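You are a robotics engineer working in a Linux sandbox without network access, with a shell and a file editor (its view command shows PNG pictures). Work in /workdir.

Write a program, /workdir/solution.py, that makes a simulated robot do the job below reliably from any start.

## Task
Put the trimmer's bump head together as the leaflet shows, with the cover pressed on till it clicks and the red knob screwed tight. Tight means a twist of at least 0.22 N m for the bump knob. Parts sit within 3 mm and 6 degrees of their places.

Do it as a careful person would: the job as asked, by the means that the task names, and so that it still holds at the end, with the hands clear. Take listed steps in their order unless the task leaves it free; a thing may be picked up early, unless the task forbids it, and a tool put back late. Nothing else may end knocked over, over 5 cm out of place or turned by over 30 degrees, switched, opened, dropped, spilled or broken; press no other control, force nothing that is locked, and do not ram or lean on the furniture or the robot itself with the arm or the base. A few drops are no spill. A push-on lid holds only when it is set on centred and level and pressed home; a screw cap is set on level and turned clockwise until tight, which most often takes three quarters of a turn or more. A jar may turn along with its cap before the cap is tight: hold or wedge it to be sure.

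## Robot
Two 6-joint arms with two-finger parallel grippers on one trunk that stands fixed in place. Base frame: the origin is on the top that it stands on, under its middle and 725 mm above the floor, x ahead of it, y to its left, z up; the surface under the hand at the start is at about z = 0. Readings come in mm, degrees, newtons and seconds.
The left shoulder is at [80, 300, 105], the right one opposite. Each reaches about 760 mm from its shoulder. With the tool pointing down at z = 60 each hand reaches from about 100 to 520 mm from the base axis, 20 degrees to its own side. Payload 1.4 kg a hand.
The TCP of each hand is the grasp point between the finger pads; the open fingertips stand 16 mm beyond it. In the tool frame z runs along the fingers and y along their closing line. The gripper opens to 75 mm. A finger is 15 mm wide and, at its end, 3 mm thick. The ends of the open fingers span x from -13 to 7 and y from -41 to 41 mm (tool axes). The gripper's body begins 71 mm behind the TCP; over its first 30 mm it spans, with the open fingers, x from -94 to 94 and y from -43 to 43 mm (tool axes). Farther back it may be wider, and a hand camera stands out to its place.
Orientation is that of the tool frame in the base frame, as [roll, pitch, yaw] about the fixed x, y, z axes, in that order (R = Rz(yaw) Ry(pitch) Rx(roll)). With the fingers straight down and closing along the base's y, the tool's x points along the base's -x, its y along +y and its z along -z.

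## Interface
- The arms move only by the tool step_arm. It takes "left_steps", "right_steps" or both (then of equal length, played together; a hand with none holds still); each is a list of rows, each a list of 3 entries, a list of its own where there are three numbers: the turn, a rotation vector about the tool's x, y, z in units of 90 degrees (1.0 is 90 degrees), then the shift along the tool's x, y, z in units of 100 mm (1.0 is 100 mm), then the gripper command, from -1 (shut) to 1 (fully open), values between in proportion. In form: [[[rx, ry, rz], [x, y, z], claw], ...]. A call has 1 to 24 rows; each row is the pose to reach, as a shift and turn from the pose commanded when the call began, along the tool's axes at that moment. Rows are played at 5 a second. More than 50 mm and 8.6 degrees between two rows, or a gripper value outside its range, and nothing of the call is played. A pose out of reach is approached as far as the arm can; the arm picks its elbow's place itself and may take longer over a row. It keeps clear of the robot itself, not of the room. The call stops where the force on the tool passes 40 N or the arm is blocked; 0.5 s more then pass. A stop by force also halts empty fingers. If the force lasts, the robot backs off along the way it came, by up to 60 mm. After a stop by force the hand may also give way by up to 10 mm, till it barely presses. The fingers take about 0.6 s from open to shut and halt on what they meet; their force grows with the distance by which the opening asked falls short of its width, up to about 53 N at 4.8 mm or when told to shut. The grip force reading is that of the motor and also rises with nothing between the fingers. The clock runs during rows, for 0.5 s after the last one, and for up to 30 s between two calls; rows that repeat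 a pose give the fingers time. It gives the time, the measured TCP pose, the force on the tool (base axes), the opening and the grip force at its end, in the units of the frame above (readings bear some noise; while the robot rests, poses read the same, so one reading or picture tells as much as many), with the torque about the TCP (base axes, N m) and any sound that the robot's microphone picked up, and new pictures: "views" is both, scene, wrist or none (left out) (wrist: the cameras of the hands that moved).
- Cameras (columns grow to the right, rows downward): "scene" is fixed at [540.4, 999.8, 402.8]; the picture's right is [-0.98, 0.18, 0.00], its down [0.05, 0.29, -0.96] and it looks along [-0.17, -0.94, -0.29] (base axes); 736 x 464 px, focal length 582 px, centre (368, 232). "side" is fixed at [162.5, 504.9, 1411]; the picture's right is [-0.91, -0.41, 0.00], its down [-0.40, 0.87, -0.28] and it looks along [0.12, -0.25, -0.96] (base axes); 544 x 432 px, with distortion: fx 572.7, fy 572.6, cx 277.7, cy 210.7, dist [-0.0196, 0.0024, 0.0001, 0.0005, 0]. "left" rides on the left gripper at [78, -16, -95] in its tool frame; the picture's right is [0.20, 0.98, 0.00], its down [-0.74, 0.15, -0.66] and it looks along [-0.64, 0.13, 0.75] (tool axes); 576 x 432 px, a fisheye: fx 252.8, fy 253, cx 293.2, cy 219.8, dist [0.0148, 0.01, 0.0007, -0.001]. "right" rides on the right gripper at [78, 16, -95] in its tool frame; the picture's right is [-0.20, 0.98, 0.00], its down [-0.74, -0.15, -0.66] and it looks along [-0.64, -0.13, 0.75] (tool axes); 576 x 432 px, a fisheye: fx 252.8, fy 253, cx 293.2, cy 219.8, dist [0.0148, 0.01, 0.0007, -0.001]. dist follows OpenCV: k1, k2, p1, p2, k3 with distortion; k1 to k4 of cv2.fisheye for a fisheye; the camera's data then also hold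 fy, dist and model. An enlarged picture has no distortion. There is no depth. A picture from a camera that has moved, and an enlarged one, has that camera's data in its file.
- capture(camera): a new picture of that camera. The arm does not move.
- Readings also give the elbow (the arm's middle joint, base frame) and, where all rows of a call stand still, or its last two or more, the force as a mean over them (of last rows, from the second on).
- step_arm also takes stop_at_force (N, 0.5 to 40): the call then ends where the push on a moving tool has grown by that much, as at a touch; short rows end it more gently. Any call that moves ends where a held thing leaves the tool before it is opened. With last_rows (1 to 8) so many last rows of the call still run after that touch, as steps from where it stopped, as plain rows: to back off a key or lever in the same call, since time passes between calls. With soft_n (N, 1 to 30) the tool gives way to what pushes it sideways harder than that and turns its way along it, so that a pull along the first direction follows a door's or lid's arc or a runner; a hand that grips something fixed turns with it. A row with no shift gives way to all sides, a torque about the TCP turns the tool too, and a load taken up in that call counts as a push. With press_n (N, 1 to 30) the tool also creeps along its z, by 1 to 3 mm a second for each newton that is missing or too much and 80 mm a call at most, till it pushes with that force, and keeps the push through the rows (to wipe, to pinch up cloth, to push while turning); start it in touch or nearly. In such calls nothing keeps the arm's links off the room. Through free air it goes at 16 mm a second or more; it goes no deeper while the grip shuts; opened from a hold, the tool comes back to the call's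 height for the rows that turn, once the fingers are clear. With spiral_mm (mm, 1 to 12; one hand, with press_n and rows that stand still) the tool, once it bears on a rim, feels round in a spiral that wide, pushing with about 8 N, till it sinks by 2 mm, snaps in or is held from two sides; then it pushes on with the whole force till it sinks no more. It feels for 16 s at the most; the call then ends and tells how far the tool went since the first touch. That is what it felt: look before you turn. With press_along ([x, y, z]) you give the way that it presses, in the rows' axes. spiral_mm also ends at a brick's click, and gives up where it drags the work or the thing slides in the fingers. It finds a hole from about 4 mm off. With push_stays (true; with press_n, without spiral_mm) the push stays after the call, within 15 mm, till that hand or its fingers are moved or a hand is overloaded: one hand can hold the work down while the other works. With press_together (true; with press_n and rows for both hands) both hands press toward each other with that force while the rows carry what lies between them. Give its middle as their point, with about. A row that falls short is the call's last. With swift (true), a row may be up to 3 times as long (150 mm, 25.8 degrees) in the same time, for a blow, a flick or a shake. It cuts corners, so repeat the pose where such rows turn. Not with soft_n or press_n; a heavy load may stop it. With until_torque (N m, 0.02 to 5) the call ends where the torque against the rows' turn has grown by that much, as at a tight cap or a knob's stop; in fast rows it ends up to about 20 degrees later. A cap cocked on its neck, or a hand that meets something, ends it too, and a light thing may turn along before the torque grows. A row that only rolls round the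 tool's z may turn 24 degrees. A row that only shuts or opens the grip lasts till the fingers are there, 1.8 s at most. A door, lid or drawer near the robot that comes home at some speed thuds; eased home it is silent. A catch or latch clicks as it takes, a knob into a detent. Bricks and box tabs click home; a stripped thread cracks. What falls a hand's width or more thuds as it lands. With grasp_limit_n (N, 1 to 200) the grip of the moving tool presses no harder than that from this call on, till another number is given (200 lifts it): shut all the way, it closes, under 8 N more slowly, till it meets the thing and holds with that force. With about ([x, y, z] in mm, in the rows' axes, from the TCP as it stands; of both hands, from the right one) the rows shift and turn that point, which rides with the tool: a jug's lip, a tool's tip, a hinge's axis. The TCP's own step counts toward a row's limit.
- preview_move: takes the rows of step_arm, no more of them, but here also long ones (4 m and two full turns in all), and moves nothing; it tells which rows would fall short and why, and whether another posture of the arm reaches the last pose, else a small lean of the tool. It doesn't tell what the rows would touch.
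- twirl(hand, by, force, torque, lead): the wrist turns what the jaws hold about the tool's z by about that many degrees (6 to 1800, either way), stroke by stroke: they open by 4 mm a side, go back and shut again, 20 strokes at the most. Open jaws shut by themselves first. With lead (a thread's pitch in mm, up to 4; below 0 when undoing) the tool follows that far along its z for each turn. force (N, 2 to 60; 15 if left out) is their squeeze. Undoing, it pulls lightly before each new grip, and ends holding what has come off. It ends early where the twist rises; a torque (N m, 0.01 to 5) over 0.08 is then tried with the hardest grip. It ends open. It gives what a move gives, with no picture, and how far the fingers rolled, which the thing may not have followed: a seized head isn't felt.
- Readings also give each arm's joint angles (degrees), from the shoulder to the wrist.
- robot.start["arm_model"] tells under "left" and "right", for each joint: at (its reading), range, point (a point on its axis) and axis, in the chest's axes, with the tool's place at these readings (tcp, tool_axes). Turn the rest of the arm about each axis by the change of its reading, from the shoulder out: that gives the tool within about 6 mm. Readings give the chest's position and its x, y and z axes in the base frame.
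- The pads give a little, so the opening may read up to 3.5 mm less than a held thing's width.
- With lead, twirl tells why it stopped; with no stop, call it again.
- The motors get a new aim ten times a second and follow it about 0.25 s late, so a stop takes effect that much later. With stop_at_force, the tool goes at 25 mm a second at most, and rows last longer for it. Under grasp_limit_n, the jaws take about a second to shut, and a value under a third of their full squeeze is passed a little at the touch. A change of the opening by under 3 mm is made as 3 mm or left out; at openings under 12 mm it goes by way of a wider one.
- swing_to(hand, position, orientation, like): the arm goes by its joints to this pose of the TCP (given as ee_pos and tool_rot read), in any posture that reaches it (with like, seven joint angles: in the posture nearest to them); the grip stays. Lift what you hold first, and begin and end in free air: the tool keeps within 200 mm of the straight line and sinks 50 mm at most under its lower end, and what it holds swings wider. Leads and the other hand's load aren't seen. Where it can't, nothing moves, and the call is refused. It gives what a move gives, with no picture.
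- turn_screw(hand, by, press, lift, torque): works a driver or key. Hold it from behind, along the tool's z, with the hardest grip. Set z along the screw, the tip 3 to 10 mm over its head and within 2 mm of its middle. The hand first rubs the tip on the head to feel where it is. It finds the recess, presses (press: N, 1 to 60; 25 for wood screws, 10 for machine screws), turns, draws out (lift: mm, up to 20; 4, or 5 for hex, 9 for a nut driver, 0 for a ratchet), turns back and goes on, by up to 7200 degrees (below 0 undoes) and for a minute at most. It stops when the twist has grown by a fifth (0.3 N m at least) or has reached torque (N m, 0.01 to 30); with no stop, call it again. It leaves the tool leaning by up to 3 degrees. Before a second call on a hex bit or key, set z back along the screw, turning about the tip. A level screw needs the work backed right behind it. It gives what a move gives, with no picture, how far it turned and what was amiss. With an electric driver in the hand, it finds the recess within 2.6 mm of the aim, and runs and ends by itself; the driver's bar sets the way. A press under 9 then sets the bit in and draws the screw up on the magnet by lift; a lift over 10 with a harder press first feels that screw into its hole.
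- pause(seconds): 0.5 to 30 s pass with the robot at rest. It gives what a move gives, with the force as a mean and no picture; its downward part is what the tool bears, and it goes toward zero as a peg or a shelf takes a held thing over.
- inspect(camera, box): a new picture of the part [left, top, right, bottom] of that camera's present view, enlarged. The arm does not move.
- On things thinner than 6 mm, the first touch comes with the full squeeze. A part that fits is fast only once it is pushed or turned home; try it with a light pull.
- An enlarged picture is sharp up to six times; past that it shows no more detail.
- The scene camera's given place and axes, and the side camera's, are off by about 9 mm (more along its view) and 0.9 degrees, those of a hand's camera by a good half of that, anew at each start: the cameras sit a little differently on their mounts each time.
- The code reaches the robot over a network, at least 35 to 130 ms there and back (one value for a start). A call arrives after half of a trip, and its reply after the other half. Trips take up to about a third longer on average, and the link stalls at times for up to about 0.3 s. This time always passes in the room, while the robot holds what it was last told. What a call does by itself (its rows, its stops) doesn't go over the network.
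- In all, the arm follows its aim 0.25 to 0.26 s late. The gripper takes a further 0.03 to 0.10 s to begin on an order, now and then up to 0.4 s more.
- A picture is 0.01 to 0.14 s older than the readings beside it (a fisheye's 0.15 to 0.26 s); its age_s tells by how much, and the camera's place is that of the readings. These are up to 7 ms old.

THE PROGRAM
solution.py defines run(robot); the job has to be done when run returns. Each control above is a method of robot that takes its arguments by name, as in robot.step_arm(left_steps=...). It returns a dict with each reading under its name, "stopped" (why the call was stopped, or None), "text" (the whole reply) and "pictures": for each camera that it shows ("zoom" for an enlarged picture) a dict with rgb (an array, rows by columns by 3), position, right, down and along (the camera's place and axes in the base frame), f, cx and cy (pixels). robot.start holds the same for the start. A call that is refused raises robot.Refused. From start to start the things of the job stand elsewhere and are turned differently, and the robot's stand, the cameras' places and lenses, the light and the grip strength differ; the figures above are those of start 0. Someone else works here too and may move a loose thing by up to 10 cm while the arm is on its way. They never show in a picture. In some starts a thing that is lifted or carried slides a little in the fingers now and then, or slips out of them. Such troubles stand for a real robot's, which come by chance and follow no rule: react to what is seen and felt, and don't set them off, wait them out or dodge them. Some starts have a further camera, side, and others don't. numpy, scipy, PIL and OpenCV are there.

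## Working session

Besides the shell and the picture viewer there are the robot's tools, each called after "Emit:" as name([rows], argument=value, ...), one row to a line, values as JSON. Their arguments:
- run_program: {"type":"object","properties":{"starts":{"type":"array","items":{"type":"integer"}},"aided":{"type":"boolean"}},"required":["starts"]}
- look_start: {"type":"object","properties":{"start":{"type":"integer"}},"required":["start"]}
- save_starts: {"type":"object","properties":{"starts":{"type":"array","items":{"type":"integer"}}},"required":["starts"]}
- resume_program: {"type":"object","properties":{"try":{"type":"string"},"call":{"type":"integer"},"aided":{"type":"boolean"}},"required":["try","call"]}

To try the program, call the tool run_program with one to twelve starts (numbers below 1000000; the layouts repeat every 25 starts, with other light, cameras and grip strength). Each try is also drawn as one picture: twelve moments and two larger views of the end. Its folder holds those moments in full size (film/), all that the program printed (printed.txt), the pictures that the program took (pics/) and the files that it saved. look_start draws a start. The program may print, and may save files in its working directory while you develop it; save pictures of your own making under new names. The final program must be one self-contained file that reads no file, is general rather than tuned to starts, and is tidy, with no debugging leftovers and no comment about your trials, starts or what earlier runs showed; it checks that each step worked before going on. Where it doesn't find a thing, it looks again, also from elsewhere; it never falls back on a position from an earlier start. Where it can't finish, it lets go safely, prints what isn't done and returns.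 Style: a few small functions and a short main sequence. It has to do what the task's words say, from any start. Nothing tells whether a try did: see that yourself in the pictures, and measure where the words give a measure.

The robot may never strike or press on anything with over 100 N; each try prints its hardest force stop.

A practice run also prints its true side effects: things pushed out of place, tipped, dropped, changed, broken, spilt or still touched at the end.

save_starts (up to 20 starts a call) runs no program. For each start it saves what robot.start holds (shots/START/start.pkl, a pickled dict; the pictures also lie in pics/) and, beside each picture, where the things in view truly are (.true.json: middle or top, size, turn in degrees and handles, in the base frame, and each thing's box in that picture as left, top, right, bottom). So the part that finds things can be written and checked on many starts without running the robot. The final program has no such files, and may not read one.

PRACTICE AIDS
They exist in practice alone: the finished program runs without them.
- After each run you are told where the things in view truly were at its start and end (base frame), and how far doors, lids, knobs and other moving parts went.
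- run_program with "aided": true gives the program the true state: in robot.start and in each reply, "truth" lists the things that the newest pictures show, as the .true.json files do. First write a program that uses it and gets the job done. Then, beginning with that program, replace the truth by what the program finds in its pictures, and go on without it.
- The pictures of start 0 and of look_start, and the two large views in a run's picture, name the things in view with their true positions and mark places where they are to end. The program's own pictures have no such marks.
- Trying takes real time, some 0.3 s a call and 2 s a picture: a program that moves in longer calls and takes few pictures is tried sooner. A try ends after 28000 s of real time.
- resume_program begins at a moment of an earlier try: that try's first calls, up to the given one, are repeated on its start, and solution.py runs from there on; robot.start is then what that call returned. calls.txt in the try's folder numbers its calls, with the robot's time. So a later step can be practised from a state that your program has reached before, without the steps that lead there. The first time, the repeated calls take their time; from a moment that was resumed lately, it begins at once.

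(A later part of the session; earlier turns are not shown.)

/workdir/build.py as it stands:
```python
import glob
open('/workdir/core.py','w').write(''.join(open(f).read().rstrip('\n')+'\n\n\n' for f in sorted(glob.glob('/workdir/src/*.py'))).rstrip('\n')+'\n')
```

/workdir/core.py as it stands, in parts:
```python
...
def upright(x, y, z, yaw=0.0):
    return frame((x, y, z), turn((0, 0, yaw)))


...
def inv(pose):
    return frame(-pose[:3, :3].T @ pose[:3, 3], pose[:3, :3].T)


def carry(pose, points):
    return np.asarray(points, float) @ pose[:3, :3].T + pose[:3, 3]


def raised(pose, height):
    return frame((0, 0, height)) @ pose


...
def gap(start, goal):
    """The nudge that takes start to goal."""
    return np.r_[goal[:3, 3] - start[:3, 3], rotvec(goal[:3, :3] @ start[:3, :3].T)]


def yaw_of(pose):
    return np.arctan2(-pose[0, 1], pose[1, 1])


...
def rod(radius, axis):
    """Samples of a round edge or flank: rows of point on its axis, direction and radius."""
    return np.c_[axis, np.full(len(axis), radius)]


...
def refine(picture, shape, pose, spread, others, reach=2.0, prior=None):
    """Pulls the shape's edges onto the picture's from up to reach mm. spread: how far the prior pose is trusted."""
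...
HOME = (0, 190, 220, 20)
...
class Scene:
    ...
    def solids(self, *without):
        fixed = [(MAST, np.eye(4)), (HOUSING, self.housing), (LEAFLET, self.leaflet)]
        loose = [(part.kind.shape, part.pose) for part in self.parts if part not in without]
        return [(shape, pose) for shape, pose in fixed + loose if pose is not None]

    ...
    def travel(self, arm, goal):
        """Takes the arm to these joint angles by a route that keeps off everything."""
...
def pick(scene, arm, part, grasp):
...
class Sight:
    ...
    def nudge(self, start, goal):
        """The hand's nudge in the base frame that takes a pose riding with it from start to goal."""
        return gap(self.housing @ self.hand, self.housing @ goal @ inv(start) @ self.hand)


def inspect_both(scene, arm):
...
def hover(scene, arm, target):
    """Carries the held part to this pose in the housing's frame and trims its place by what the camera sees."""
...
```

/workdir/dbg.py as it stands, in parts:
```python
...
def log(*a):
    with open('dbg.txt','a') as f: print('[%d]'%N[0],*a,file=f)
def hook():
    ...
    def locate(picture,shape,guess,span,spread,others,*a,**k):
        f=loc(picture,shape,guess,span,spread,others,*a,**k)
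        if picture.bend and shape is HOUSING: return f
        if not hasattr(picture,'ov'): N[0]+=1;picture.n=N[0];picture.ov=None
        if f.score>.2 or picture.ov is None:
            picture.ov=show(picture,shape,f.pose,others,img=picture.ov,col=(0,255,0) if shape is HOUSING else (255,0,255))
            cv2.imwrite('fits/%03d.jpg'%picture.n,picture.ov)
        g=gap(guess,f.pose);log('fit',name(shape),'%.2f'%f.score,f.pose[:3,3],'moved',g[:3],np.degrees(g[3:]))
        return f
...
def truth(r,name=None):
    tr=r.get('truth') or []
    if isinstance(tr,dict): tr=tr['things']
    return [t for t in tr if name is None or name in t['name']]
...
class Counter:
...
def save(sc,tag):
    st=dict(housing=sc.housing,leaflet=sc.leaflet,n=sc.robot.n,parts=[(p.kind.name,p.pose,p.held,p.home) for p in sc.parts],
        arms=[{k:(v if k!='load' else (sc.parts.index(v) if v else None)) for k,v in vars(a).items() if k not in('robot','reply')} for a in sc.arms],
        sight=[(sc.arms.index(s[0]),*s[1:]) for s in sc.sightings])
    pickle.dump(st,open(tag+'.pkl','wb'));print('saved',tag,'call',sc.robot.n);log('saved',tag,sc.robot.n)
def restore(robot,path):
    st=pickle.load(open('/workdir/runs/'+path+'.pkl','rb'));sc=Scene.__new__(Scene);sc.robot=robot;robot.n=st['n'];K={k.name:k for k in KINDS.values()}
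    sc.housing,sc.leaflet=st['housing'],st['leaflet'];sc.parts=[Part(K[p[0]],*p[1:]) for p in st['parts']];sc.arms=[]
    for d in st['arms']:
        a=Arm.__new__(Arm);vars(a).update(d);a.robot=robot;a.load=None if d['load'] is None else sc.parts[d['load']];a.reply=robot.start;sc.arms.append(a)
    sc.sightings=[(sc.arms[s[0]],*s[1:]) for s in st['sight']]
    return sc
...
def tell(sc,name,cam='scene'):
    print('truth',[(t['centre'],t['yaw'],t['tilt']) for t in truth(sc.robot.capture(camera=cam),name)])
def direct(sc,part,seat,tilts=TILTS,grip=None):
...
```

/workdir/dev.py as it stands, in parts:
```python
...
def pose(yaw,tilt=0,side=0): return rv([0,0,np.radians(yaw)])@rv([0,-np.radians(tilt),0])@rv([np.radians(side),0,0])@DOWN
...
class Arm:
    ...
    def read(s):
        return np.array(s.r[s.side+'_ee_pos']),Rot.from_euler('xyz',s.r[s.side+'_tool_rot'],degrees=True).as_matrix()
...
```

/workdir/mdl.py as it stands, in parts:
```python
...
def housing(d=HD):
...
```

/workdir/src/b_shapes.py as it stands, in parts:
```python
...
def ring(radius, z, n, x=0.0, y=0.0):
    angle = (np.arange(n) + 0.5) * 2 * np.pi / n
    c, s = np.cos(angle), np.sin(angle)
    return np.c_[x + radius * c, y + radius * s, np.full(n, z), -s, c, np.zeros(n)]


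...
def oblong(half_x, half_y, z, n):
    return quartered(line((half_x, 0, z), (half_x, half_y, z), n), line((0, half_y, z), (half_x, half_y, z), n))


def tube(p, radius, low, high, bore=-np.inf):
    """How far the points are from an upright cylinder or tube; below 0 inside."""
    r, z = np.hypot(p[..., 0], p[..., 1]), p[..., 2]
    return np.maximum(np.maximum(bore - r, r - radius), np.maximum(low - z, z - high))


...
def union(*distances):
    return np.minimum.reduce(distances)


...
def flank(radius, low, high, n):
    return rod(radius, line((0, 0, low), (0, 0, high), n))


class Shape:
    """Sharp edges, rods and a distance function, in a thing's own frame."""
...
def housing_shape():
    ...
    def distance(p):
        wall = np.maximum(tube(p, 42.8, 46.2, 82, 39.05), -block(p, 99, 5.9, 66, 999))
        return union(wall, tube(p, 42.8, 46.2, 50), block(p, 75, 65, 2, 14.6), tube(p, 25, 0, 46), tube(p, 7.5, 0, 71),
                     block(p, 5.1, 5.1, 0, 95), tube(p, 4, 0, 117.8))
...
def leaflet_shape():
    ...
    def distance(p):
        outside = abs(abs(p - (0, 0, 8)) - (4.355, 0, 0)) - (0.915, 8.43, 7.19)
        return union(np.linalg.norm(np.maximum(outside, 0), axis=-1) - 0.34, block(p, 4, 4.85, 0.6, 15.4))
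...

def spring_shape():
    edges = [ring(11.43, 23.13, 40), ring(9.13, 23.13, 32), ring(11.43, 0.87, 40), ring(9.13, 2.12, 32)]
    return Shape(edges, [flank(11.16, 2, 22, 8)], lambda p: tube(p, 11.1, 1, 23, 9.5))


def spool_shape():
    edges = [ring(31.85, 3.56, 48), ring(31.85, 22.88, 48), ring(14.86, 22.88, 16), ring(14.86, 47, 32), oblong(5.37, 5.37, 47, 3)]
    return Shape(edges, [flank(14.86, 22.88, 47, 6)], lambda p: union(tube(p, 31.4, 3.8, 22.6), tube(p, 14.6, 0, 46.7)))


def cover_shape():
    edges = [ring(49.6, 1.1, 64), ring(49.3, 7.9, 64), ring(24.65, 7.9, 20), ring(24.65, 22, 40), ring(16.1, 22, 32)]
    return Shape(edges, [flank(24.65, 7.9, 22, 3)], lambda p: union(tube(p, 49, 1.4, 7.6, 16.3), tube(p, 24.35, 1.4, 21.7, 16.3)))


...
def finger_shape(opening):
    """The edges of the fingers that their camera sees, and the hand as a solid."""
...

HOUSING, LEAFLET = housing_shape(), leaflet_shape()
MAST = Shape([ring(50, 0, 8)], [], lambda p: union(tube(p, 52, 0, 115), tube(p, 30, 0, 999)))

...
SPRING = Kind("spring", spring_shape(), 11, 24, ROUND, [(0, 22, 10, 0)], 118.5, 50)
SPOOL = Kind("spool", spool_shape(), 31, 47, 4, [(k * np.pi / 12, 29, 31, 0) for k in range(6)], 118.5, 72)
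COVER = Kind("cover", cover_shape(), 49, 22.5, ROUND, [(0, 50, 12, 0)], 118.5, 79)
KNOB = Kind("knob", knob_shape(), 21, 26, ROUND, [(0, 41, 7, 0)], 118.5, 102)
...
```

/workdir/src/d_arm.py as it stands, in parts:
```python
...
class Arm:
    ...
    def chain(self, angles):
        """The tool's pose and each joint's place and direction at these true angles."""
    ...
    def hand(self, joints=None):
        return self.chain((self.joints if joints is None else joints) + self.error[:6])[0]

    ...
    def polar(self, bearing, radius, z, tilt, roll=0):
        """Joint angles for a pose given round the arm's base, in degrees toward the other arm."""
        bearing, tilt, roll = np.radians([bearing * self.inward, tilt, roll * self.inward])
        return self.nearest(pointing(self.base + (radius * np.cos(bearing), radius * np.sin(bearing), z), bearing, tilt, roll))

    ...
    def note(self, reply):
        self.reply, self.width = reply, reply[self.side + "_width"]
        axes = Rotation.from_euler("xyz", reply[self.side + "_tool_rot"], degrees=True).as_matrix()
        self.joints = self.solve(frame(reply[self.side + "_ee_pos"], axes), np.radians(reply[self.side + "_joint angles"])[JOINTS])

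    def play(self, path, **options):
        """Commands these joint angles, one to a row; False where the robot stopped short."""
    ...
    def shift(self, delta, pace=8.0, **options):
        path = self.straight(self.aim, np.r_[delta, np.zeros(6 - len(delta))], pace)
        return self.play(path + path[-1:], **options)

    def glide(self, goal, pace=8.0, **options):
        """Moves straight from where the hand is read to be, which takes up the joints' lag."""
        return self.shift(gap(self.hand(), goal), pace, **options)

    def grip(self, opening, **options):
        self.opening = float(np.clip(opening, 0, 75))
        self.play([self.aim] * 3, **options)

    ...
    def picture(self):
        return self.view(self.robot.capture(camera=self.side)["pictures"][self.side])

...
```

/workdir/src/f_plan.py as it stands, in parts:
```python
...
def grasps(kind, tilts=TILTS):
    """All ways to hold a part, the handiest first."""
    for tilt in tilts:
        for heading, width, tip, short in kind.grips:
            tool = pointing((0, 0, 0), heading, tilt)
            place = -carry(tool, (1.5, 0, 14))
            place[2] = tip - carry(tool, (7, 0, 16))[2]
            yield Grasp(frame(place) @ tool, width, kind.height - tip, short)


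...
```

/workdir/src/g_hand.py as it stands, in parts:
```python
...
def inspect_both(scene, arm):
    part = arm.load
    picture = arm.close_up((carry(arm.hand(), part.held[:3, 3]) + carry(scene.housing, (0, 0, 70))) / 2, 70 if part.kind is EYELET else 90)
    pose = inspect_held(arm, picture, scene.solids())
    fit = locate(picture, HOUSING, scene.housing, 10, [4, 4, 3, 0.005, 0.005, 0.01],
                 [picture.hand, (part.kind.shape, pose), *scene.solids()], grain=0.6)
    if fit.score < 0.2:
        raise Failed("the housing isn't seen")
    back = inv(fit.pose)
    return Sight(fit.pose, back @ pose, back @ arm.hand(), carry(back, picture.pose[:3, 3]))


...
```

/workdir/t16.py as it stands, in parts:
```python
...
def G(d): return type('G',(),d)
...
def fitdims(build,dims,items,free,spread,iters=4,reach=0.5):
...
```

```bash
cd /workdir && grep -v " fit housing" $(ls -d runs/* | tail -1)/dbg.txt | cut -c1-150
```

```text
[0] plan left 29 6.000000000000026
[1] fit spool 0.49 [364.1 224.3  -0.7] moved [-3.9  6.3 -0.7] [0.3 0.4 0.5]
[2] fit spool 0.45 [364.  224.5  -1.7] moved [-0.1  0.2 -0.9] [0.3 0.2 0.5]
[3] fit spool 0.44 [363.9 224.2  -1.4] moved [-0.1 -0.4  0.2] [0.2 0.2 0.8]
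[4] fit spool 0.37 [363.6 224.   18. ] moved [ 1.9 -0.7  0.7] [ 0.3 -0.7 -0.2]
[4] held [-2.   0.5 -0.5 -0.6 -0.4  0.3] 28.8
[5] fit spool 0.38 [267.3 132.4 132.8] moved [-0.3  0.4  0.2] [ 0.3  0.1 -0.3]
[6] fit spool 0.37 [267.6 131.3 121.5] moved [ 0.2 -0.1 -0.1] [-0.1 -0.2 -0.2]
[6] saved spool_above 145
[7] fit spool 0.36 [267.1 130.8 122.5] moved [ 0.1  0.  -0.1] [ 0.1  0.  -0.2]
[7] seen [ -0.3  -0.4 122.8] [ 0.1 -0.  -0.1] lag [-0.3  0.5  1.7]
[8] fit spool 0.34 [266.9 131.1 116.1] moved [ 0.1 -0.2  0.1] [-0.3 -0.1 -0.2]
[8] seen [ -0.5  -0.  116.3] [-0.1  0.1 -0.3] lag [-0.1  0.4  1.2]
[9] fit spool 0.37 [266.8 131.5 109. ] moved [-0.1  0.1 -0.1] [ 0.1  0.1 -0.1]
[9] seen [ -0.4   0.2 109.4] [-0.1  0.1 -0.4] lag [0.1 0.1 1.3]
[10] fit spool 0.38 [266.7 131.4 101.7] moved [ 0.1 -0.2 -0.1] [-0.2  0.  -0. ]
[10] seen [ -0.6   0.2 102.2] [-0.1  0.2 -0.2] lag [0.5 0.2 1.5]
[11] fit spool 0.39 [266.6 131.3  94.8] moved [ 0. -0. -0.] [-0.   0.  -0.1]
[11] seen [-0.6  0.2 95.1] [-0.1  0.2 -0.3] lag [0.8 0.3 1.4]
[12] fit spool 0.38 [266.7 131.2  88. ] moved [0.  0.1 0. ] [ 0.1 -0.1  0.1]
[12] seen [-0.5 -0.  88.3] [-0.2  0.2 -0.1] lag [1.  0.5 1.2]
[13] fit spool 0.37 [267.7 131.   81.5] moved [-0.  0. -0.] [ 0.  -0.   0.1]
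[13] seen [-0.2 -0.6 81.7] [-0.3  0.1  0. ] lag [0.3 0.7 0.7]
[14] fit spool 0.47 [265.5 131.6  74.7] moved [-1.6  0.5  0.6] [0.3 1.4 0.1]
[14] seen [-0.9  1.3 75.2] [1.  0.9 0.2] lag [0.8 0.7 1. ]
[15] fit spool 0.50 [265.8 132.2  68.2] moved [ 0.1 -0.1 -0.1] [-0.   0.   0.3]
[15] seen [-0.7  1.4 68.2] [0.9 0.9 0.5] lag [ 0.9 -0.   0.5]
[16] fit spool 0.45 [266.2 131.7  61.3] moved [ 0.3 -0.2 -0. ] [-0.3 -0.4  0.1]
[16] seen [-0.4  0.7 61.6] [0.3 0.8 0.6] lag [ 1.  -0.1  0.3]
[17] fit spool 0.48 [266.6 131.1  55.4] moved [ 0.2 -0.1  0. ] [-0.2 -0.1  0.1]
[17] seen [-0.2  0.3 55.9] [-0.   0.9  0.5] lag [ 0.9  0.1 -0.8]
[17] saved spool_down 168
```

View /workdir/tmp/m.png

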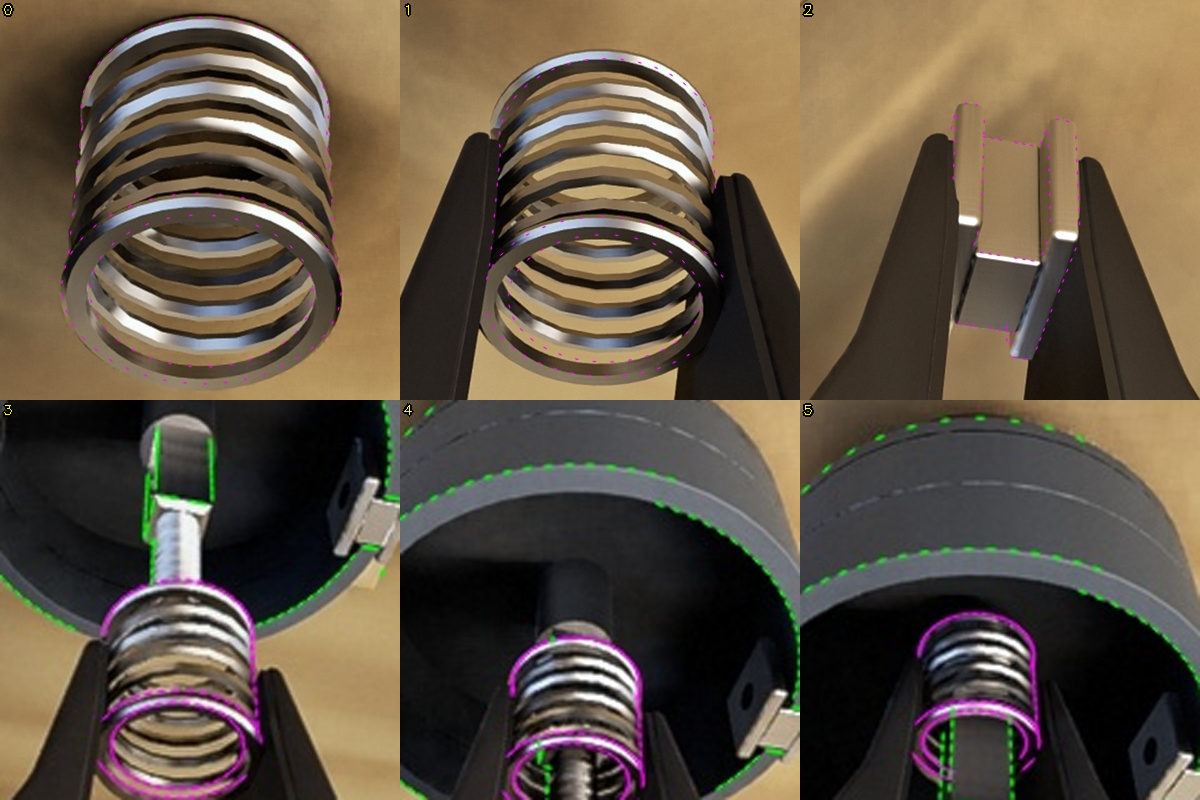

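```bash
cd /workdir && cat > t18.py <<'E'
from t17 import *
import t17
def spring(d):
    g=G(d)
    return Shape([],[rod(g.w,ring(g.r,12+g.h,40)),rod(g.w,ring(g.r,12-g.h,40)),flank(g.rf,2,22,8)],lambda p:tube(p,10.6,1.5,22.5,9.9))
d=dict(w=1.1,r=10.3,h=10.6,rf=11.2);sh=spring(d);items=[]
for t,p in A:
    if t['name']!='coil spring': continue
    oth=[(finger_shape(p.hand[0]),p.hand[1])];P=upright(*t['centre'][:2],-2,0)
    f=locate(p,sh,P,20,[10,10,1,.01,.01,.1],oth,(0,),(0,),.5)
    if f.score>.3: items.append((p,f.pose,oth,upright(*f.pose[:2,3],-2,0)))
d=fitdims(spring,d,items,['w','r','h','rf'],[10,10,.3,.008,.008,.1],reach=.3,iters=5);sh=spring(d)
fs=[refine(p,sh,P,[10,10,30,.01,.01,.1],o,.5) for p,P,o,_ in items]
print('z',np.array([f.pose[2,3] for f in fs]),np.array([f.score*100 for f in fs]))
import json
ims=[]
for k in ('runs/022_start12/pics/'+f for f in sorted(os.listdir('runs/022_start12/pics')) if 'zoom.png' in f): pass
E
python3 t18.py; cat > solution.py <<'E'
import sys; sys.path.insert(0,'/workdir')
from dbg import *
def state(sc,a,seat):
    s=inspect_both(sc,a);lag=gap(a.hand(),a.hand(a.aim))[:3];log('seen',s.part[:3,3],np.degrees(gap(seat,s.part)[3:]),'lag',lag,'F',a.reply[a.side+'_contact_force']);return s,lag
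def run(robot):
    hook();robot=Counter(robot);sc=restore(robot,'023_start12/spool_down');a=sc.arms[0];part=a.load
    for k in range(2): a.shift((0,0,-5),3);state(sc,a,np.eye(4))
    tell(sc,'line spool',a.side)
    a.shift((0,0,8));a.grip(36);a.shift((0,0,50));tell(sc,'line spool',a.side);a.load=None;part.home=True;part.pose=sc.housing@upright(0,0,54)
    save(sc,'s3')
    part=sc.parts[4];plan=direct(sc,part,upright(0,0,79));a,g,seat=plan
    if a is not sc.arms[0]: sc.travel(sc.arms[0],sc.arms[0].polar(*HOME))
    pick(sc,a,part,g);log('held',gap(inv(g.tool),part.held)*(1,1,1,57,57,57),a.width)
    hover(sc,a,raised(seat,44));save(sc,'cover_above')
    for dz in (-20,-12,-5,-5,-5):
        s,lag=state(sc,a,seat)
        a.shift(s.nudge(s.part,upright(0,0,s.part[2,3],yaw_of(s.part)))*(.5,.5,0,0,0,0)+(0,0,dz,0,0,0),3)
    s,lag=state(sc,a,seat);tell(sc,'cover',a.side);save(sc,'cover_down')
E
```

```text
{'w': 1.05, 'r': 10.33, 'h': 10.08, 'rf': 11.08}
z [-2.  -1.5 -2.1 -2.5  0.2 -1.8 -2.6] [49.9 52.2 39.7 54.4 42.6 32.3 40.6]
```

Emit:
resume_program(try="023_start12", call=168, aided=true)

```text
start 12: the program ran to its end; ended at 284 s after 36 calls; force stops 0; side effects: head cover is still touched; picture: runs/024_start12/film.png
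truly, at the start (base frame, mm): line eyelet middle [473.0, 376.0, 8.0], turned 137.0 degrees; line eyelet middle [375.0, 104.0, 8.0], turned 163.0 degrees; coil spring middle [468.0, 159.0, 12.0], turned -112.0 degrees; line spool middle [368.0, 218.0, 24.0], turned 53.0 degrees; spool cover middle [300.0, -62.0, 11.0], turned -41.0 degrees; bump knob middle [188.0, -94.0, 13.0], turned 96.0 degrees; flower pot middle [240.0, -410.0, 37.0], turned -135.0 degrees; flower pot middle [127.0, -481.0, 60.0], turned -135.0 degrees; leaflet middle [516.0, -89.0, 133.0], turned -136.0 degrees
truly, at the end (base frame, mm): line eyelet middle [297.0, 155.0, 74.0], turned -135.0 degrees; coil spring middle [268.0, 128.0, 62.0], turned -117.0 degrees; line spool middle [269.0, 128.0, 78.0], turned 44.0 degrees; spool cover middle [269.0, 127.0, 89.0], turned -29.0 degrees; bump knob middle [188.0, -94.0, 13.0], turned 96.0 degrees; flower pot middle [240.0, -410.0, 37.0], turned -135.0 degrees; flower pot middle [127.0, -481.0, 60.0], turned -135.0 degrees; leaflet middle [516.0, -89.0, 133.0], turned -136.0 degrees
truth [([269.0, 128.0, 78.0], 44.0, 1)]
truth [([269.0, 128.0, 78.0], 44.0, 0)]
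saved s3 call 177
saved cover_above call 192
truth [([269.0, 127.0, 89.0], -29.0, 1)]
saved cover_down call 204
```

```bash
cd /workdir && grep -v " fit housing" $(ls -d runs/* | tail -1)/dbg.txt | cut -c1-150
```

```text
[1] fit spool 0.47 [266.5 131.1  53.4] moved [ 0.1 -0.1 -0.2] [-0.  0.  0.]
[1] seen [-0.2  0.2 54.2] [ -1.    0.3 -89.8] lag [  1.3  -0.5 -10.9] F [1.8, -1.8, 9.4]
[2] fit spool 0.46 [266.5 130.8  53.2] moved [-0.  -0.   0.1] [-0.  -0.  -0.1]
[2] seen [-0.2  0.1 54.3] [ -1.4  -0.2 -89.8] lag [  1.6  -0.5 -15.6] F [1.2, -1.3, 12.2]
[2] saved s3 177
[2] plan left 50 6.000000000000026
[3] fit cover 0.42 [297.2 -59.9   3.6] moved [-2.8  2.1  3.6] [-0.4 -0.4  0. ]
[4] fit cover 0.38 [297.7 -59.1   4. ] moved [0.5 0.7 0.4] [-0.5 -0.2 -0. ]
[5] fit cover 0.39 [297.1 -59.7   4. ] moved [-0.6 -0.5  0. ] [-0.6 -0.4 -0. ]
[6] fit cover 0.35 [296.7 -59.3  24.9] moved [-0.5  0.3 -0.6] [-0.8 -0.3  0. ]
[6] held [ 0.6 -0.3  0.6  0.2 -0.8 -0. ] 48.8
[7] fit cover 0.36 [267.5 131.4 131.2] moved [ 0.1 -0.1 -0.2] [-0.2 -0.2 -0. ]
[8] fit cover 0.39 [267.6 131.  120.8] moved [-0. -0. -0.] [ 0. -0. -0.]
[8] saved cover_above 192
[9] fit cover 0.37 [267.6 132.8 123. ] moved [-0.1 -0.   0. ] [-0.  0. -0.]
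[9] seen [  0.8   0.9 124.8] [-0.5  0.1 -0.3] lag [0.7 0.4 1.8] F [0.8, -1.2, 0.3]
[10] fit cover 0.41 [267.6 132.7 103.5] moved [0.  0.  0.2] [ 0.2  0.1 -0. ]
[10] seen [  1.2   0.5 103.7] [-0.1  0.2 -0.3] lag [ 0.7 -0.2  1.5] F [1.1, -1.7, 0.3]
[11] fit cover 0.41 [267.1 131.6  91.7] moved [-0.  0.  0.] [-0. -0. -0.]
[11] seen [ 1.3  0.3 92.5] [-0.3  0.1 -0.2] lag [1.  0.3 1.3] F [0.9, 0.7, -0.7]
[12] fit cover 0.41 [267.7 131.5  87.4] moved [ 0.  -0.  -0.1] [-0.  -0.1 -0. ]
[12] seen [ 1.4 -0.1 87.6] [-0.5  0.1 -0.2] lag [ 0.2 -0.3  0.6] F [0.6, -0.7, 0.1]
[13] fit cover 0.41 [267.4 131.2  82.6] moved [ 0.1  0.  -0.1] [-0.1 -0.1 -0. ]
[13] seen [ 1.4 -0.2 82.8] [-0.6  0.1 -0.2] lag [ 0.1 -0.5  0.2] F [0.6, -0.2, 0.4]
[14] fit cover 0.39 [266.3 130.3  78.1] moved [-0. -0. -0.] [-0.2 -0.  -0. ]
[14] seen [-0.2  0.  78.4] [-0.8  0.5 -0.1] lag [ 0.6 -0.4 -0.3] F [1.7, -0.8, 2.0]
[14] saved cover_down 204
```

```bash
cd /workdir && python3 - <<'E'
p='src/b_shapes.py';s=open(p).read()
a=s.index('def spring_shape');b=s.index('def spool_shape')
s=s[:a]+'''def spring_shape():
    wire = [rod(1.05, ring(10.33, z, 40)) for z in (1.92, 22.08)]
    return Shape([], [*wire, flank(11.08, 2, 22, 8)], lambda p: tube(p, 10.6, 1.5, 22.5, 9.9))


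'''+s[b:]
s=s.replace('118.5, 72)','118.5, 54.3)').replace('118.5, 79)','118.5, 77)')
open(p,'w').write(s)
E
python3 build.py; cat > solution.py <<'E'
import sys; sys.path.insert(0,'/workdir')
from dbg import *
def state(sc,a,seat):
    s=inspect_both(sc,a);lag=gap(a.hand(),a.hand(a.aim))[:3];log('seen',s.part[:3,3],np.degrees(gap(seat,s.part)[3:]),'lag',lag,'F',a.reply[a.side+'_contact_force'],a.reply[a.side+'_ft_torque']);return s,lag
def run(robot):
    hook();robot=Counter(robot);sc=restore(robot,'024_start12/cover_down');a=sc.arms[0];part=a.load;keys=set(robot.start);D=[]
    for k in range(9):
        ok=a.shift((0,0,-5),2.5);state(sc,a,np.eye(4));new=set(a.reply)-keys
        if new: log([(k,a.reply[k]) for k in new if k!='truth' and 'pictures' not in k])
        _,pl,ax=a.chain(a.joints);tcp=a.chain(a.joints)[0][:3,3];F=np.array(a.reply['left_contact_force']);T=np.array(a.reply['left_ft_torque'])
        log('tau',(np.cross(ax,tcp-pl)@F/1000+ax@T)*10,'dq',np.degrees(a.joints-a.aim))
        if not ok: break
    tell(sc,'cover',a.side);save(sc,'cover_pressed')
E
```

```text
(no output)
```

Emit:
resume_program(try="024_start12", call=204, aided=true)

```text
start 12: the program crashed; ended at 304 s after 18 calls; force stops 0; side effects: head cover is still touched; picture: runs/025_start12/film.png
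truly, at the start (base frame, mm): line eyelet middle [473.0, 376.0, 8.0], turned 137.0 degrees; line eyelet middle [375.0, 104.0, 8.0], turned 163.0 degrees; coil spring middle [468.0, 159.0, 12.0], turned -112.0 degrees; line spool middle [368.0, 218.0, 24.0], turned 53.0 degrees; spool cover middle [300.0, -62.0, 11.0], turned -41.0 degrees; bump knob middle [188.0, -94.0, 13.0], turned 96.0 degrees; flower pot middle [240.0, -410.0, 37.0], turned -135.0 degrees; flower pot middle [127.0, -481.0, 60.0], turned -135.0 degrees; leaflet middle [516.0, -89.0, 133.0], turned -136.0 degrees
truly, at the end (base frame, mm): line eyelet middle [297.0, 155.0, 74.0], turned -135.0 degrees; line spool middle [269.0, 128.0, 78.0], turned 44.0 degrees; spool cover middle [269.0, 127.0, 87.0], turned -29.0 degrees; bump knob middle [188.0, -94.0, 13.0], turned 96.0 degrees; flower pot middle [240.0, -410.0, 37.0], turned -135.0 degrees; flower pot middle [127.0, -481.0, 60.0], turned -135.0 degrees; leaflet middle [516.0, -89.0, 133.0], turned -136.0 degrees
Traceback (most recent call last):
  File "solution.py", line 8, in run
    ok=a.shift((0,0,-5),2.5);state(sc,a,np.eye(4));new=set(a.reply)-keys
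                             ~~~~~^^^^^^^^^^^^^^^^
  File "solution.py", line 4, in state
    s=inspect_both(sc,a);lag=gap(a.hand(),a.hand(a.aim))[:3];log('seen',s.part[:3,3],np.degrees(gap(seat,s.part)[3:]),'lag',lag,'F',a.reply[a.side+'_contact_force'],a.reply[a.side+'_ft_torque']);return s,lag
  File "/workdir/core.py", line 883, in inspect_both
    raise Failed("the housing isn't seen")
core.Failed: the housing isn't seen
```

```bash
cd /workdir && grep -v " fit " $(ls -d runs/* | tail -1)/dbg.txt | cut -c1-200
```

```text
[1] seen [ 0.2 -0.1 78.1] [ -0.9  -0.5 -90.1] lag [ 0.6 -0.4 -4.7] F [3.1, -2.2, 6.2] [0.09, -0.05, -0.01]
[1] [("left joints allow a turn about the tool's z of", [120.0, -130.0])]
[1] tau [ -0.8 -15.2 -24.2  -8.    1.4  -0.4] dq [-0.  -0.2 -0.8  1.1 -0.2 -0.3]
[2] seen [ 0.4 -0.1 78. ] [ -0.9  -0.8 -90. ] lag [ 0.5 -0.3 -9.4] F [0.7, -2.1, 8.3] [0.16, 0.12, 0.01]
[2] [("left joints allow a turn about the tool's z of", [120.0, -120.0])]
[2] tau [  3.  -18.8 -22.7  -1.5  -1.6   0.6] dq [ 0.  -0.8 -1.4  1.6 -0.1 -0.2]
[3] seen [ 0.3 -0.1 77.7] [ -0.9  -0.9 -90. ] lag [  0.5  -0.3 -13.9] F [1.6, -2.1, 12.8] [0.16, 0.16, 0.0]
[3] [("left joints allow a turn about the tool's z of", [120.0, -130.0])]
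[3] tau [  1.5 -29.8 -35.1  -2.5  -0.9   0.3] dq [ 0.  -1.3 -1.9  2.3  0.  -0.1]
[4] seen [ 0.5 -1.7 76.4] [ -1.4  -0.9 -90. ] lag [  0.7  -0.7 -18.5] F [1.3, -0.7, 15.3] [0.14, 0.11, -0.02]
[4] [("left joints allow a turn about the tool's z of", [120.0, -130.0])]
[4] tau [ -0.6 -36.5 -38.9  -0.2   0.6  -0.3] dq [-0.  -1.9 -2.4  2.9  0.  -0.1]
[4] play left {} None [('heard', 'snap')] at [266.5 130.1 104.9] F [1.6, -1.0, 16.8] [0.11, 0.21, -0.03] w 48.8 t 295.0
[5] seen [-0.   0.1 76.7] [ -0.6  -0.5 -90.1] lag [  1.1  -0.3 -22.5] F [1.6, -1.0, 16.8] [0.11, 0.21, -0.03]
[5] [("left joints allow a turn about the tool's z of", [120.0, -120.0]), ('heard', 'snap')]
[5] tau [ -0.5 -39.7 -43.3  -0.7  -0.4  -0.2] dq [ 0.  -2.4 -2.7  3.4 -0.1 -0.1]
[6] seen [ 0.1  0.2 76.8] [ -0.6  -0.6 -90. ] lag [  1.1  -0.5 -27.2] F [-0.5, 1.8, 19.8] [0.13, 0.18, -0.06]
[6] [("left joints allow a turn about the tool's z of", [120.0, -130.0])]
[6] tau [ -2.2 -47.4 -42.3   7.2   1.2  -0.8] dq [ 0.1 -3.3 -2.9  3.8 -0.  -0.1]
[7] seen [ 0.1  0.1 76.7] [ -0.5  -0.5 -90. ] lag [  1.   -0.6 -32. ] F [-0.7, 0.9, 22.7] [0.08, 0.19, -0.05]
[7] [("left joints allow a turn about the tool's z of", [120.0, -130.0])]
[7] tau [ -0.1 -54.9 -51.    5.8  -0.6  -0.3] dq [ 0.  -3.7 -3.7  4.7 -0.  -0. ]
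[8] seen [ 1.6 -1.8 75.5] [ -0.4  -0.4 -89.9] lag [  1.  -1. -36.] F [-1.6, 1.5, 25.2] [0.1, 0.2, -0.02]
[8] [("left joints allow a turn about the tool's z of", [120.0, -130.0])]
[8] tau [ -0.1 -60.8 -54.5   8.4  -0.8   0.1] dq [-0.1 -4.3 -3.9  5.3 -0.1 -0.1]
```

```bash
cd /workdir && python3 - <<'E'
p='src/b_shapes.py';s=open(p).read()
s=s.replace('''HOUSING, LEAFLET = housing_shape(), leaflet_shape()
''','''def closed_shape():
    """The housing with the spool in it and the cover on."""
    cover, lift = cover_shape(), (0, 0, 76.5)
    edges = [HOUSING.edges, cover.edges + (*lift, 0, 0, 0), ring(14.86, 101.3, 32), oblong(5.37, 5.37, 101.3, 3)]
    return Shape(edges, [HOUSING.rods], lambda p: union(HOUSING.distance(p), cover.distance(p - lift), tube(p, 14.6, 54, 101)))


HOUSING, LEAFLET = housing_shape(), leaflet_shape()
CLOSED = closed_shape()
''').replace('118.5, 77)','118.5, 76.5)')
open(p,'w').write(s)
p='src/g_hand.py';s=open(p).read()
s=s.replace("    fit = locate(picture, HOUSING, scene.housing, 10, [4, 4, 3, 0.005, 0.005, 0.01],\n                 [picture.hand, (part.kind.shape, pose), *scene.solids()], grain=0.6)",
"    others = [picture.hand, (part.kind.shape, pose), *scene.solids()]\n    shape, others = (CLOSED, others[:2]) if part.kind is KNOB else (HOUSING, others)\n    fit = locate(picture, shape, scene.housing, 10, [4, 4, 3, 0.005, 0.005, 0.01], others, grain=0.6)")
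open(p,'w').write(s)
p='src/f_plan.py';s=open(p).read()
s=s.replace("place = -carry(tool, (1.5, 0, 14))","place = -carry(tool, (0 if kind is KNOB else 1.5, 0, 14))")
open(p,'w').write(s)
p='dbg.py';s=open(p).read()
s=s.replace("col=(0,255,0) if shape is HOUSING","col=(0,255,0) if shape in (HOUSING,CLOSED)")
s+='''def state(sc,a,seat=np.eye(4)):
    s=inspect_both(sc,a);lag=gap(a.hand(),a.hand(a.aim))[:3];log('seen',s.part[:3,3],np.degrees(gap(seat,s.part)[3:]),'lag',lag,'F',a.reply[a.side+'_contact_force'],a.reply[a.side+'_ft_torque']);return s,lag
def extra(a):
    return [(k,v) for k,v in a.reply.items() if k not in a.robot.start and k not in('truth','pictures','text') and 'mean' not in k and 'allow' not in k]
'''
open(p,'w').write(s)
E
python3 build.py; cat > solution.py <<'E'
import sys; sys.path.insert(0,'/workdir')
from dbg import *
def run(robot):
    hook();robot=Counter(robot);sc=restore(robot,'024_start12/cover_down');a=sc.arms[0];part=a.load
    for k in range(9):
        a.shift((0,0,-8),2.5)
        if a.reply.get('heard'): break
    a.glide(a.hand());a.shift(gap(a.hand(a.aim),a.hand())) ;a.grip(58);a.shift((0,0,40));a.load=None;part.home=True;part.pose=sc.housing@upright(0,0,76.5)
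    tell(sc,'cover',a.side);save(sc,'s4')
    part=sc.parts[5];plan=direct(sc,part,upright(0,0,102),tilts=[0])
    if plan is None:
        print('no direct');return
    a,g,seat=plan
    pick(sc,a,part,g);log('held',gap(inv(g.tool),part.held)*(1,1,1,57,57,57),a.width)
    hover(sc,a,raised(seat,22));save(sc,'knob_above')
    for dz in (-5,-5,-5,-5):
        s,lag=state(sc,a,seat)
        if lag[2]<-5: break
        a.shift(s.nudge(s.part,upright(0,0,s.part[2,3],yaw_of(s.part)))*(.5,.5,0,0,0,0)+(0,0,dz,0,0,0),3)
    s,lag=state(sc,a,seat);tell(sc,'knob',a.side);save(sc,'knob_down')
E
```

```text
(no output)
```

Emit:
resume_program(try="024_start12", call=204, aided=true)

```text
start 12: the program ran to its end; ended at 324 s after 33 calls; force stops 0; side effects: head knob is still touched; picture: runs/026_start12/film.png
truly, at the start (base frame, mm): line eyelet middle [473.0, 376.0, 8.0], turned 137.0 degrees; line eyelet middle [375.0, 104.0, 8.0], turned 163.0 degrees; coil spring middle [468.0, 159.0, 12.0], turned -112.0 degrees; line spool middle [368.0, 218.0, 24.0], turned 53.0 degrees; spool cover middle [300.0, -62.0, 11.0], turned -41.0 degrees; bump knob middle [188.0, -94.0, 13.0], turned 96.0 degrees; flower pot middle [240.0, -410.0, 37.0], turned -135.0 degrees; flower pot middle [127.0, -481.0, 60.0], turned -135.0 degrees; leaflet middle [516.0, -89.0, 133.0], turned -136.0 degrees
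truly, at the end (base frame, mm): line spool middle [269.0, 128.0, 78.0], turned 44.0 degrees; spool cover middle [269.0, 127.0, 87.0], turned -29.0 degrees; bump knob middle [269.0, 127.0, 121.0], turned 120.0 degrees; flower pot middle [240.0, -410.0, 37.0], turned -135.0 degrees; flower pot middle [127.0, -481.0, 60.0], turned -135.0 degrees; leaflet middle [516.0, -89.0, 133.0], turned -136.0 degrees
truth [([269.0, 127.0, 87.0], -29.0, 0)]
saved s4 call 212
saved knob_above call 227
truth [([269.0, 127.0, 121.0], 120.0, 0)]
saved knob_down call 237
```

```bash
cd /workdir && cat $(ls -d runs/* | tail -1)/dbg.txt | cut -c1-200
```

```text
[0] play left {} None [('heard', 'snap')] at [266.3 130.5 105.1] F [-0.6, 2.2, 13.5] [0.11, 0.11, -0.09] w 48.8 t 288.8
[0] saved s4 212
[0] plan left 41 0.0
[1] fit knob 0.42 [186.  -92.5   4.4] moved [-2.   1.5  4.4] [-0.2 -0.2 -0. ]
[2] fit knob 0.44 [185.4 -92.5   5. ] moved [-0.6 -0.   0.6] [-0.3 -0.  -0.1]
[3] fit knob 0.44 [185.9 -92.4   4.7] moved [ 0.4  0.1 -0.3] [-0.3  0.   0.4]
[4] fit knob 0.42 [185.8 -93.7  28.5] moved [ 0.  -0.2  0.5] [-0.8 -0.1 -0. ]
[4] held [-0.2 -0.  -0.5  0.2 -0.7  0. ] 40.7
[5] fit knob 0.43 [267.3 131.6 134.1] moved [ 0.6 -0.4 -0.8] [-0.4 -0.2 -0. ]
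[5] fit closed 0.39 [267.4 132.2  -0.4] moved [-0.9  0.2 -0.4] [-0.2 -0.2 -0. ]
[6] fit knob 0.45 [267.  132.2 123.7] moved [-0.2  0.   0.1] [ 0.   0.2 -0. ]
[6] fit closed 0.36 [267.1 132.4  -0.3] moved [-1.2  0.4 -0.3] [-0.1 -0.2  0.1]
[6] saved knob_above 227
[7] fit knob 0.45 [266.9 132.3 123.4] moved [ 0.  -0.  -0.1] [-0.   0.2 -0. ]
[7] fit closed 0.37 [267.  132.4  -0.1] moved [-1.3  0.5 -0.1] [-0.1 -0.1  0. ]
[7] seen [ -0.2  -0.4 123.5] [ 0.3  0.4 -0.1] lag [ 1.2  0.9 -0.7] F [0.9, -1.7, 2.1] [0.04, 0.04, 0.04]
[8] fit knob 0.43 [266.5 132.3 116.8] moved [-0.  0. -0.] [ 0.   0.1 -0. ]
[8] fit closed 0.36 [266.9 132.1  -0.2] moved [-1.4  0.2 -0.2] [-0.2 -0.1  0. ]
[8] seen [ -0.3  -0.1 117. ] [ 0.5  0.4 -0.1] lag [1.4 1.2 0.9] F [-0.2, -1.8, 0.5] [0.02, 0.01, 0.03]
[9] fit knob 0.42 [266.9 132.3 111.6] moved [-0.3  0.1  0.2] [ 0.1  0.4 -0. ]
[9] fit closed 0.34 [267.  132.5  -0.3] moved [-1.3  0.5 -0.3] [-0.1 -0.1  0.1]
[9] seen [ -0.2  -0.4 111.9] [ 0.7  0.6 -0.2] lag [0.6 1.4 1.3] F [0.4, -0.8, 0.6] [0.02, 0.03, 0.0]
[10] fit knob 0.47 [267.5 131.9 107.7] moved [ 0.1 -0.1 -0.1] [-0.1 -0.2  0. ]
[10] fit closed 0.34 [267.1 132.4  -0.4] moved [-1.2  0.5 -0.4] [-0.1 -0.2  0. ]
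[10] seen [  0.1  -1.1 108.1] [ 0.3  0.7 -0.1] lag [-0.1  1.9  0.1] F [2.0, -3.4, 3.6] [0.21, 0.15, 0.04]
[11] fit knob 0.46 [267.7 131.4 107.3] moved [-0.   0.  -0.1] [ 0.4  0.3 -0. ]
[11] fit closed 0.33 [267.2 132.   -0.7] moved [-1.1  0.  -0.7] [-0.1 -0.2  0. ]
[11] seen [  0.   -1.3 108. ] [ 0.1  0.5 -0.1] lag [-0.6  2.5 -4.6] F [3.0, -3.2, 6.0] [0.18, 0.12, 0.02]
[11] saved knob_down 237
```

```bash
cd /workdir && cat > solution.py <<'E'
import sys; sys.path.insert(0,'/workdir')
from dbg import *
def run(robot):
    hook();robot=Counter(robot);sc=restore(robot,'026_start12/knob_down');a=sc.arms[0];part=a.load
    for k in range(5):
        a.note(robot.twirl(hand='left',by=360,force=30,torque=0.35,lead=2));a.aim=a.joints.copy()
        print(a.reply['t'],a.reply['stopped'],extra(a),a.width,a.hand()[:3,3],np.degrees(a.joints[5]),a.reply['left_ft_torque'],a.reply['left_contact_force'])
        tell(sc,'knob',a.side)
E
```

```text
(no output)
```

Emit:
resume_program(try="026_start12", call=237, aided=true)

```text
start 12: the program ran to its end; ended at 563 s after 10 calls; force stops 0; side effects: head knob is still touched; picture: runs/027_start12/film.png
truly, at the start (base frame, mm): line eyelet middle [473.0, 376.0, 8.0], turned 137.0 degrees; line eyelet middle [375.0, 104.0, 8.0], turned 163.0 degrees; coil spring middle [468.0, 159.0, 12.0], turned -112.0 degrees; line spool middle [368.0, 218.0, 24.0], turned 53.0 degrees; spool cover middle [300.0, -62.0, 11.0], turned -41.0 degrees; bump knob middle [188.0, -94.0, 13.0], turned 96.0 degrees; flower pot middle [240.0, -410.0, 37.0], turned -135.0 degrees; flower pot middle [127.0, -481.0, 60.0], turned -135.0 degrees; leaflet middle [516.0, -89.0, 133.0], turned -136.0 degrees
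truly, at the end (base frame, mm): spool cover middle [269.0, 127.0, 87.0], turned -29.0 degrees; bump knob middle [269.0, 127.0, 121.0], turned 22.0 degrees; flower pot middle [240.0, -410.0, 37.0], turned -135.0 degrees; flower pot middle [127.0, -481.0, 60.0], turned -135.0 degrees; leaflet middle [516.0, -89.0, 133.0], turned -136.0 degrees
389.8 None [('fingers rolled', 103.0), ('strokes', 5)] 74.9 [265.7 129.8 129.2] -117.62349888087566 [0.02, 0.05, 0.03] [0.5, -1.1, 0.8]
truth [([269.0, 127.0, 121.0], 22.0, 0)]
453.0 None [('fingers rolled', 3.0), ('strokes', 3)] 74.7 [261.3 129.3 128.3] -117.46635672766195 [0.04, -0.01, 0.03] [1.6, 0.9, 0.6]
truth [([269.0, 127.0, 121.0], 22.0, 0)]
518.1 None [('fingers rolled', 3.0), ('strokes', 3)] 75.1 [256.  128.1 133.2] -117.54435537441165 [0.03, 0.06, 0.02] [0.7, -0.7, 0.6]
truth [([269.0, 127.0, 121.0], 25.0, 0)]
560.7 the grip shut on nothing [('fingers rolled', 0.0), ('strokes', 0)] 0.0 [240.8 127.6 132.6] -117.54735480335073 [0.01, 0.01, -0.01] [-0.4, 0.9, -0.2]
truth [([269.0, 127.0, 121.0], 22.0, 0)]
562.9 the jaws are shut, and hold nothing [('fingers rolled', 0.0), ('strokes', 0)] 0.0 [240.8 127.6 132.7] -117.5473547776001 [-0.02, 0.04, 0.0] [-0.1, 1.4, 0.4]
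truth [([269.0, 127.0, 121.0], 22.0, 0)]
```

```bash
cd /workdir && cat runs/027_start12/printed.txt | head -5 | cut -c1-200; ls runs/027_start12 runs/027_start12/pics runs/027_start12/film; cat runs/027_start12/calls.txt | tail -12; ls tmp | head -50
```

```text
389.8 None [('fingers rolled', 103.0), ('strokes', 5)] 74.9 [265.7 129.8 129.2] -117.62349888087566 [0.02, 0.05, 0.03] [0.5, -1.1, 0.8]
truth [([269.0, 127.0, 121.0], 22.0, 0)]
453.0 None [('fingers rolled', 3.0), ('strokes', 3)] 74.7 [261.3 129.3 128.3] -117.46635672766195 [0.04, -0.01, 0.03] [1.6, 0.9, 0.6]
truth [([269.0, 127.0, 121.0], 22.0, 0)]
518.1 None [('fingers rolled', 3.0), ('strokes', 3)] 75.1 [256.  128.1 133.2] -117.54435537441165 [0.03, 0.06, 0.02] [0.7, -0.7, 0.6]
runs/027_start12:
calls.txt
film
film.png
fits
pics
printed.txt
solution.py

runs/027_start12/film:
00_283s.png
01_299s.png
02_299s.png
03_315s.png
04_390s.png
05_390s.png
06_453s.png
07_453s.png
08_518s.png
09_561s.png
10_561s.png
11_563s.png

runs/027_start12/pics:
278_left.json
278_left.png
281_left.json
281_left.png
284_left.json
284_left.png
287_left.json
287_left.png
290_left.json
290_left.png
292_left.json
292_left.png
236 323.7 s inspect
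237 324.6 s capture
238 389.8 s twirl
239 389.8 s capture
240 453.0 s twirl
241 453.0 s capture
242 518.1 s twirl
243 518.2 s capture
244 560.7 s twirl
245 560.8 s capture
246 562.9 s twirl
247 562.9 s capture
cal.pkl
housings.pkl
m.png
m1.png
m2.png
mounts.pkl
parts.pkl
survey.pkl
```

View /workdir/runs/027_start12/film.png

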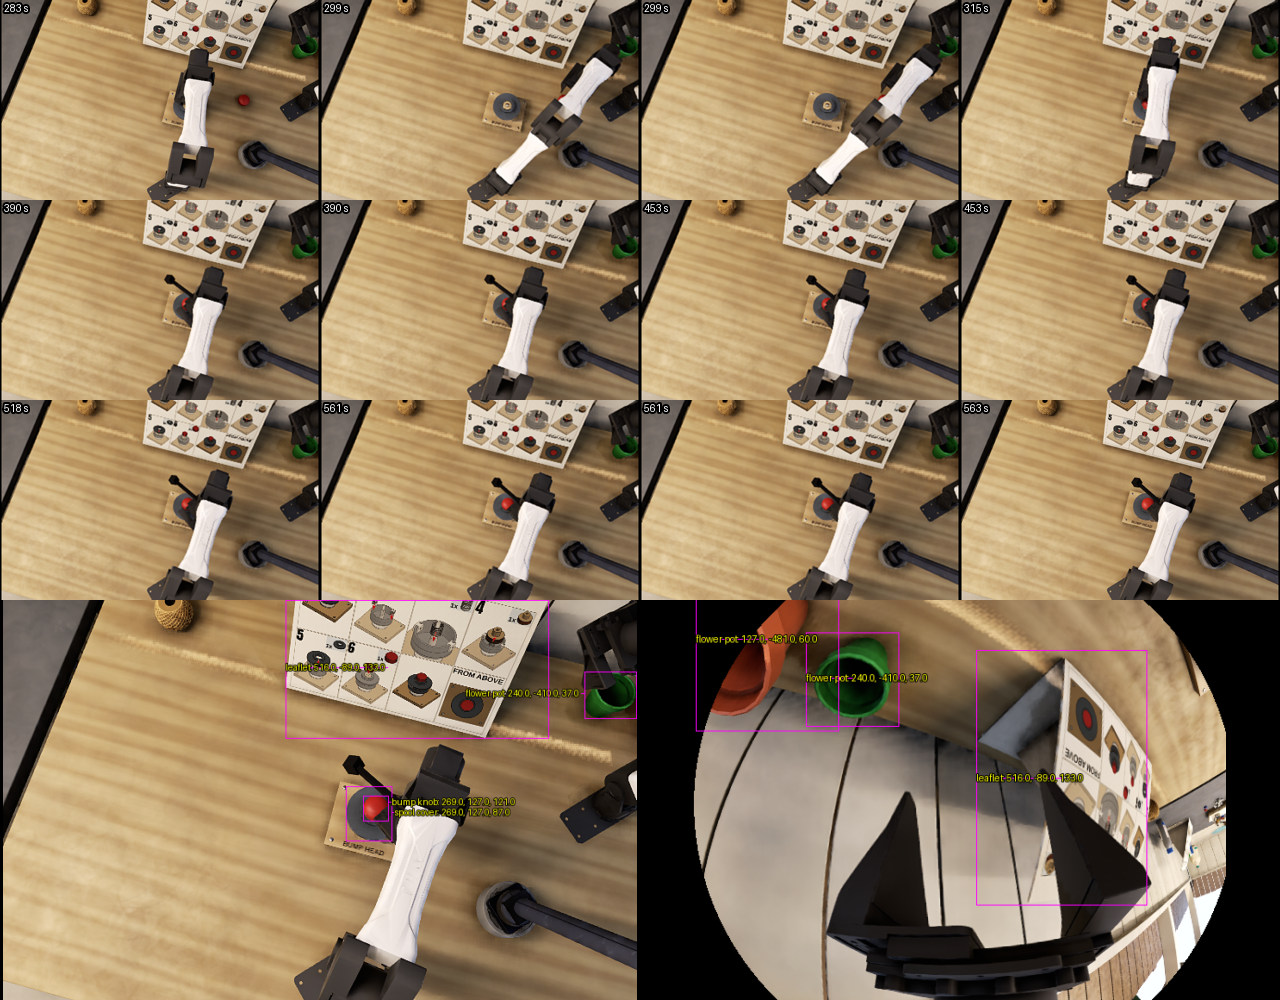

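```bash
cd /workdir && cat > solution.py <<'E'
import sys; sys.path.insert(0,'/workdir')
from dbg import *
def spin(a,ang,step,**o):
    n=int(abs(ang)/step+.999);return a.play([a.aim+np.r_[0,0,0,0,0,np.radians(ang)*(k+1)/n] for k in range(n)],**o)
def rep(sc,a):
    t=truth(a.robot.capture(camera='left'),'knob')[0]
    print('j6 %.1f lag %.1f'%(np.degrees(a.joints[5]),np.degrees(a.aim[5]-a.joints[5])),'Tz',a.reply['left_ft_torque'][2],'F',a.reply['left_contact_force'],'z %.1f'%a.hand()[2,3],t['centre'][2],t['yaw'],t['tilt'],a.reply['stopped'],extra(a))
    return t
def run(robot):
    hook();robot=Counter(robot);sc=restore(robot,'026_start12/knob_down');a=sc.arms[0];part=a.load
    print(rep(sc,a))
    for s in range(3):
        for k in range(8):
            if a.aim[5]<np.radians(-85): break
            spin(a,-25,6,until_torque=0.3);rep(sc,a)
            if a.reply['stopped']: return
        a.grip(52);spin(a,95-np.degrees(a.aim[5]),20);a.grip(0);rep(sc,a)
E
```

```text
(no output)
```

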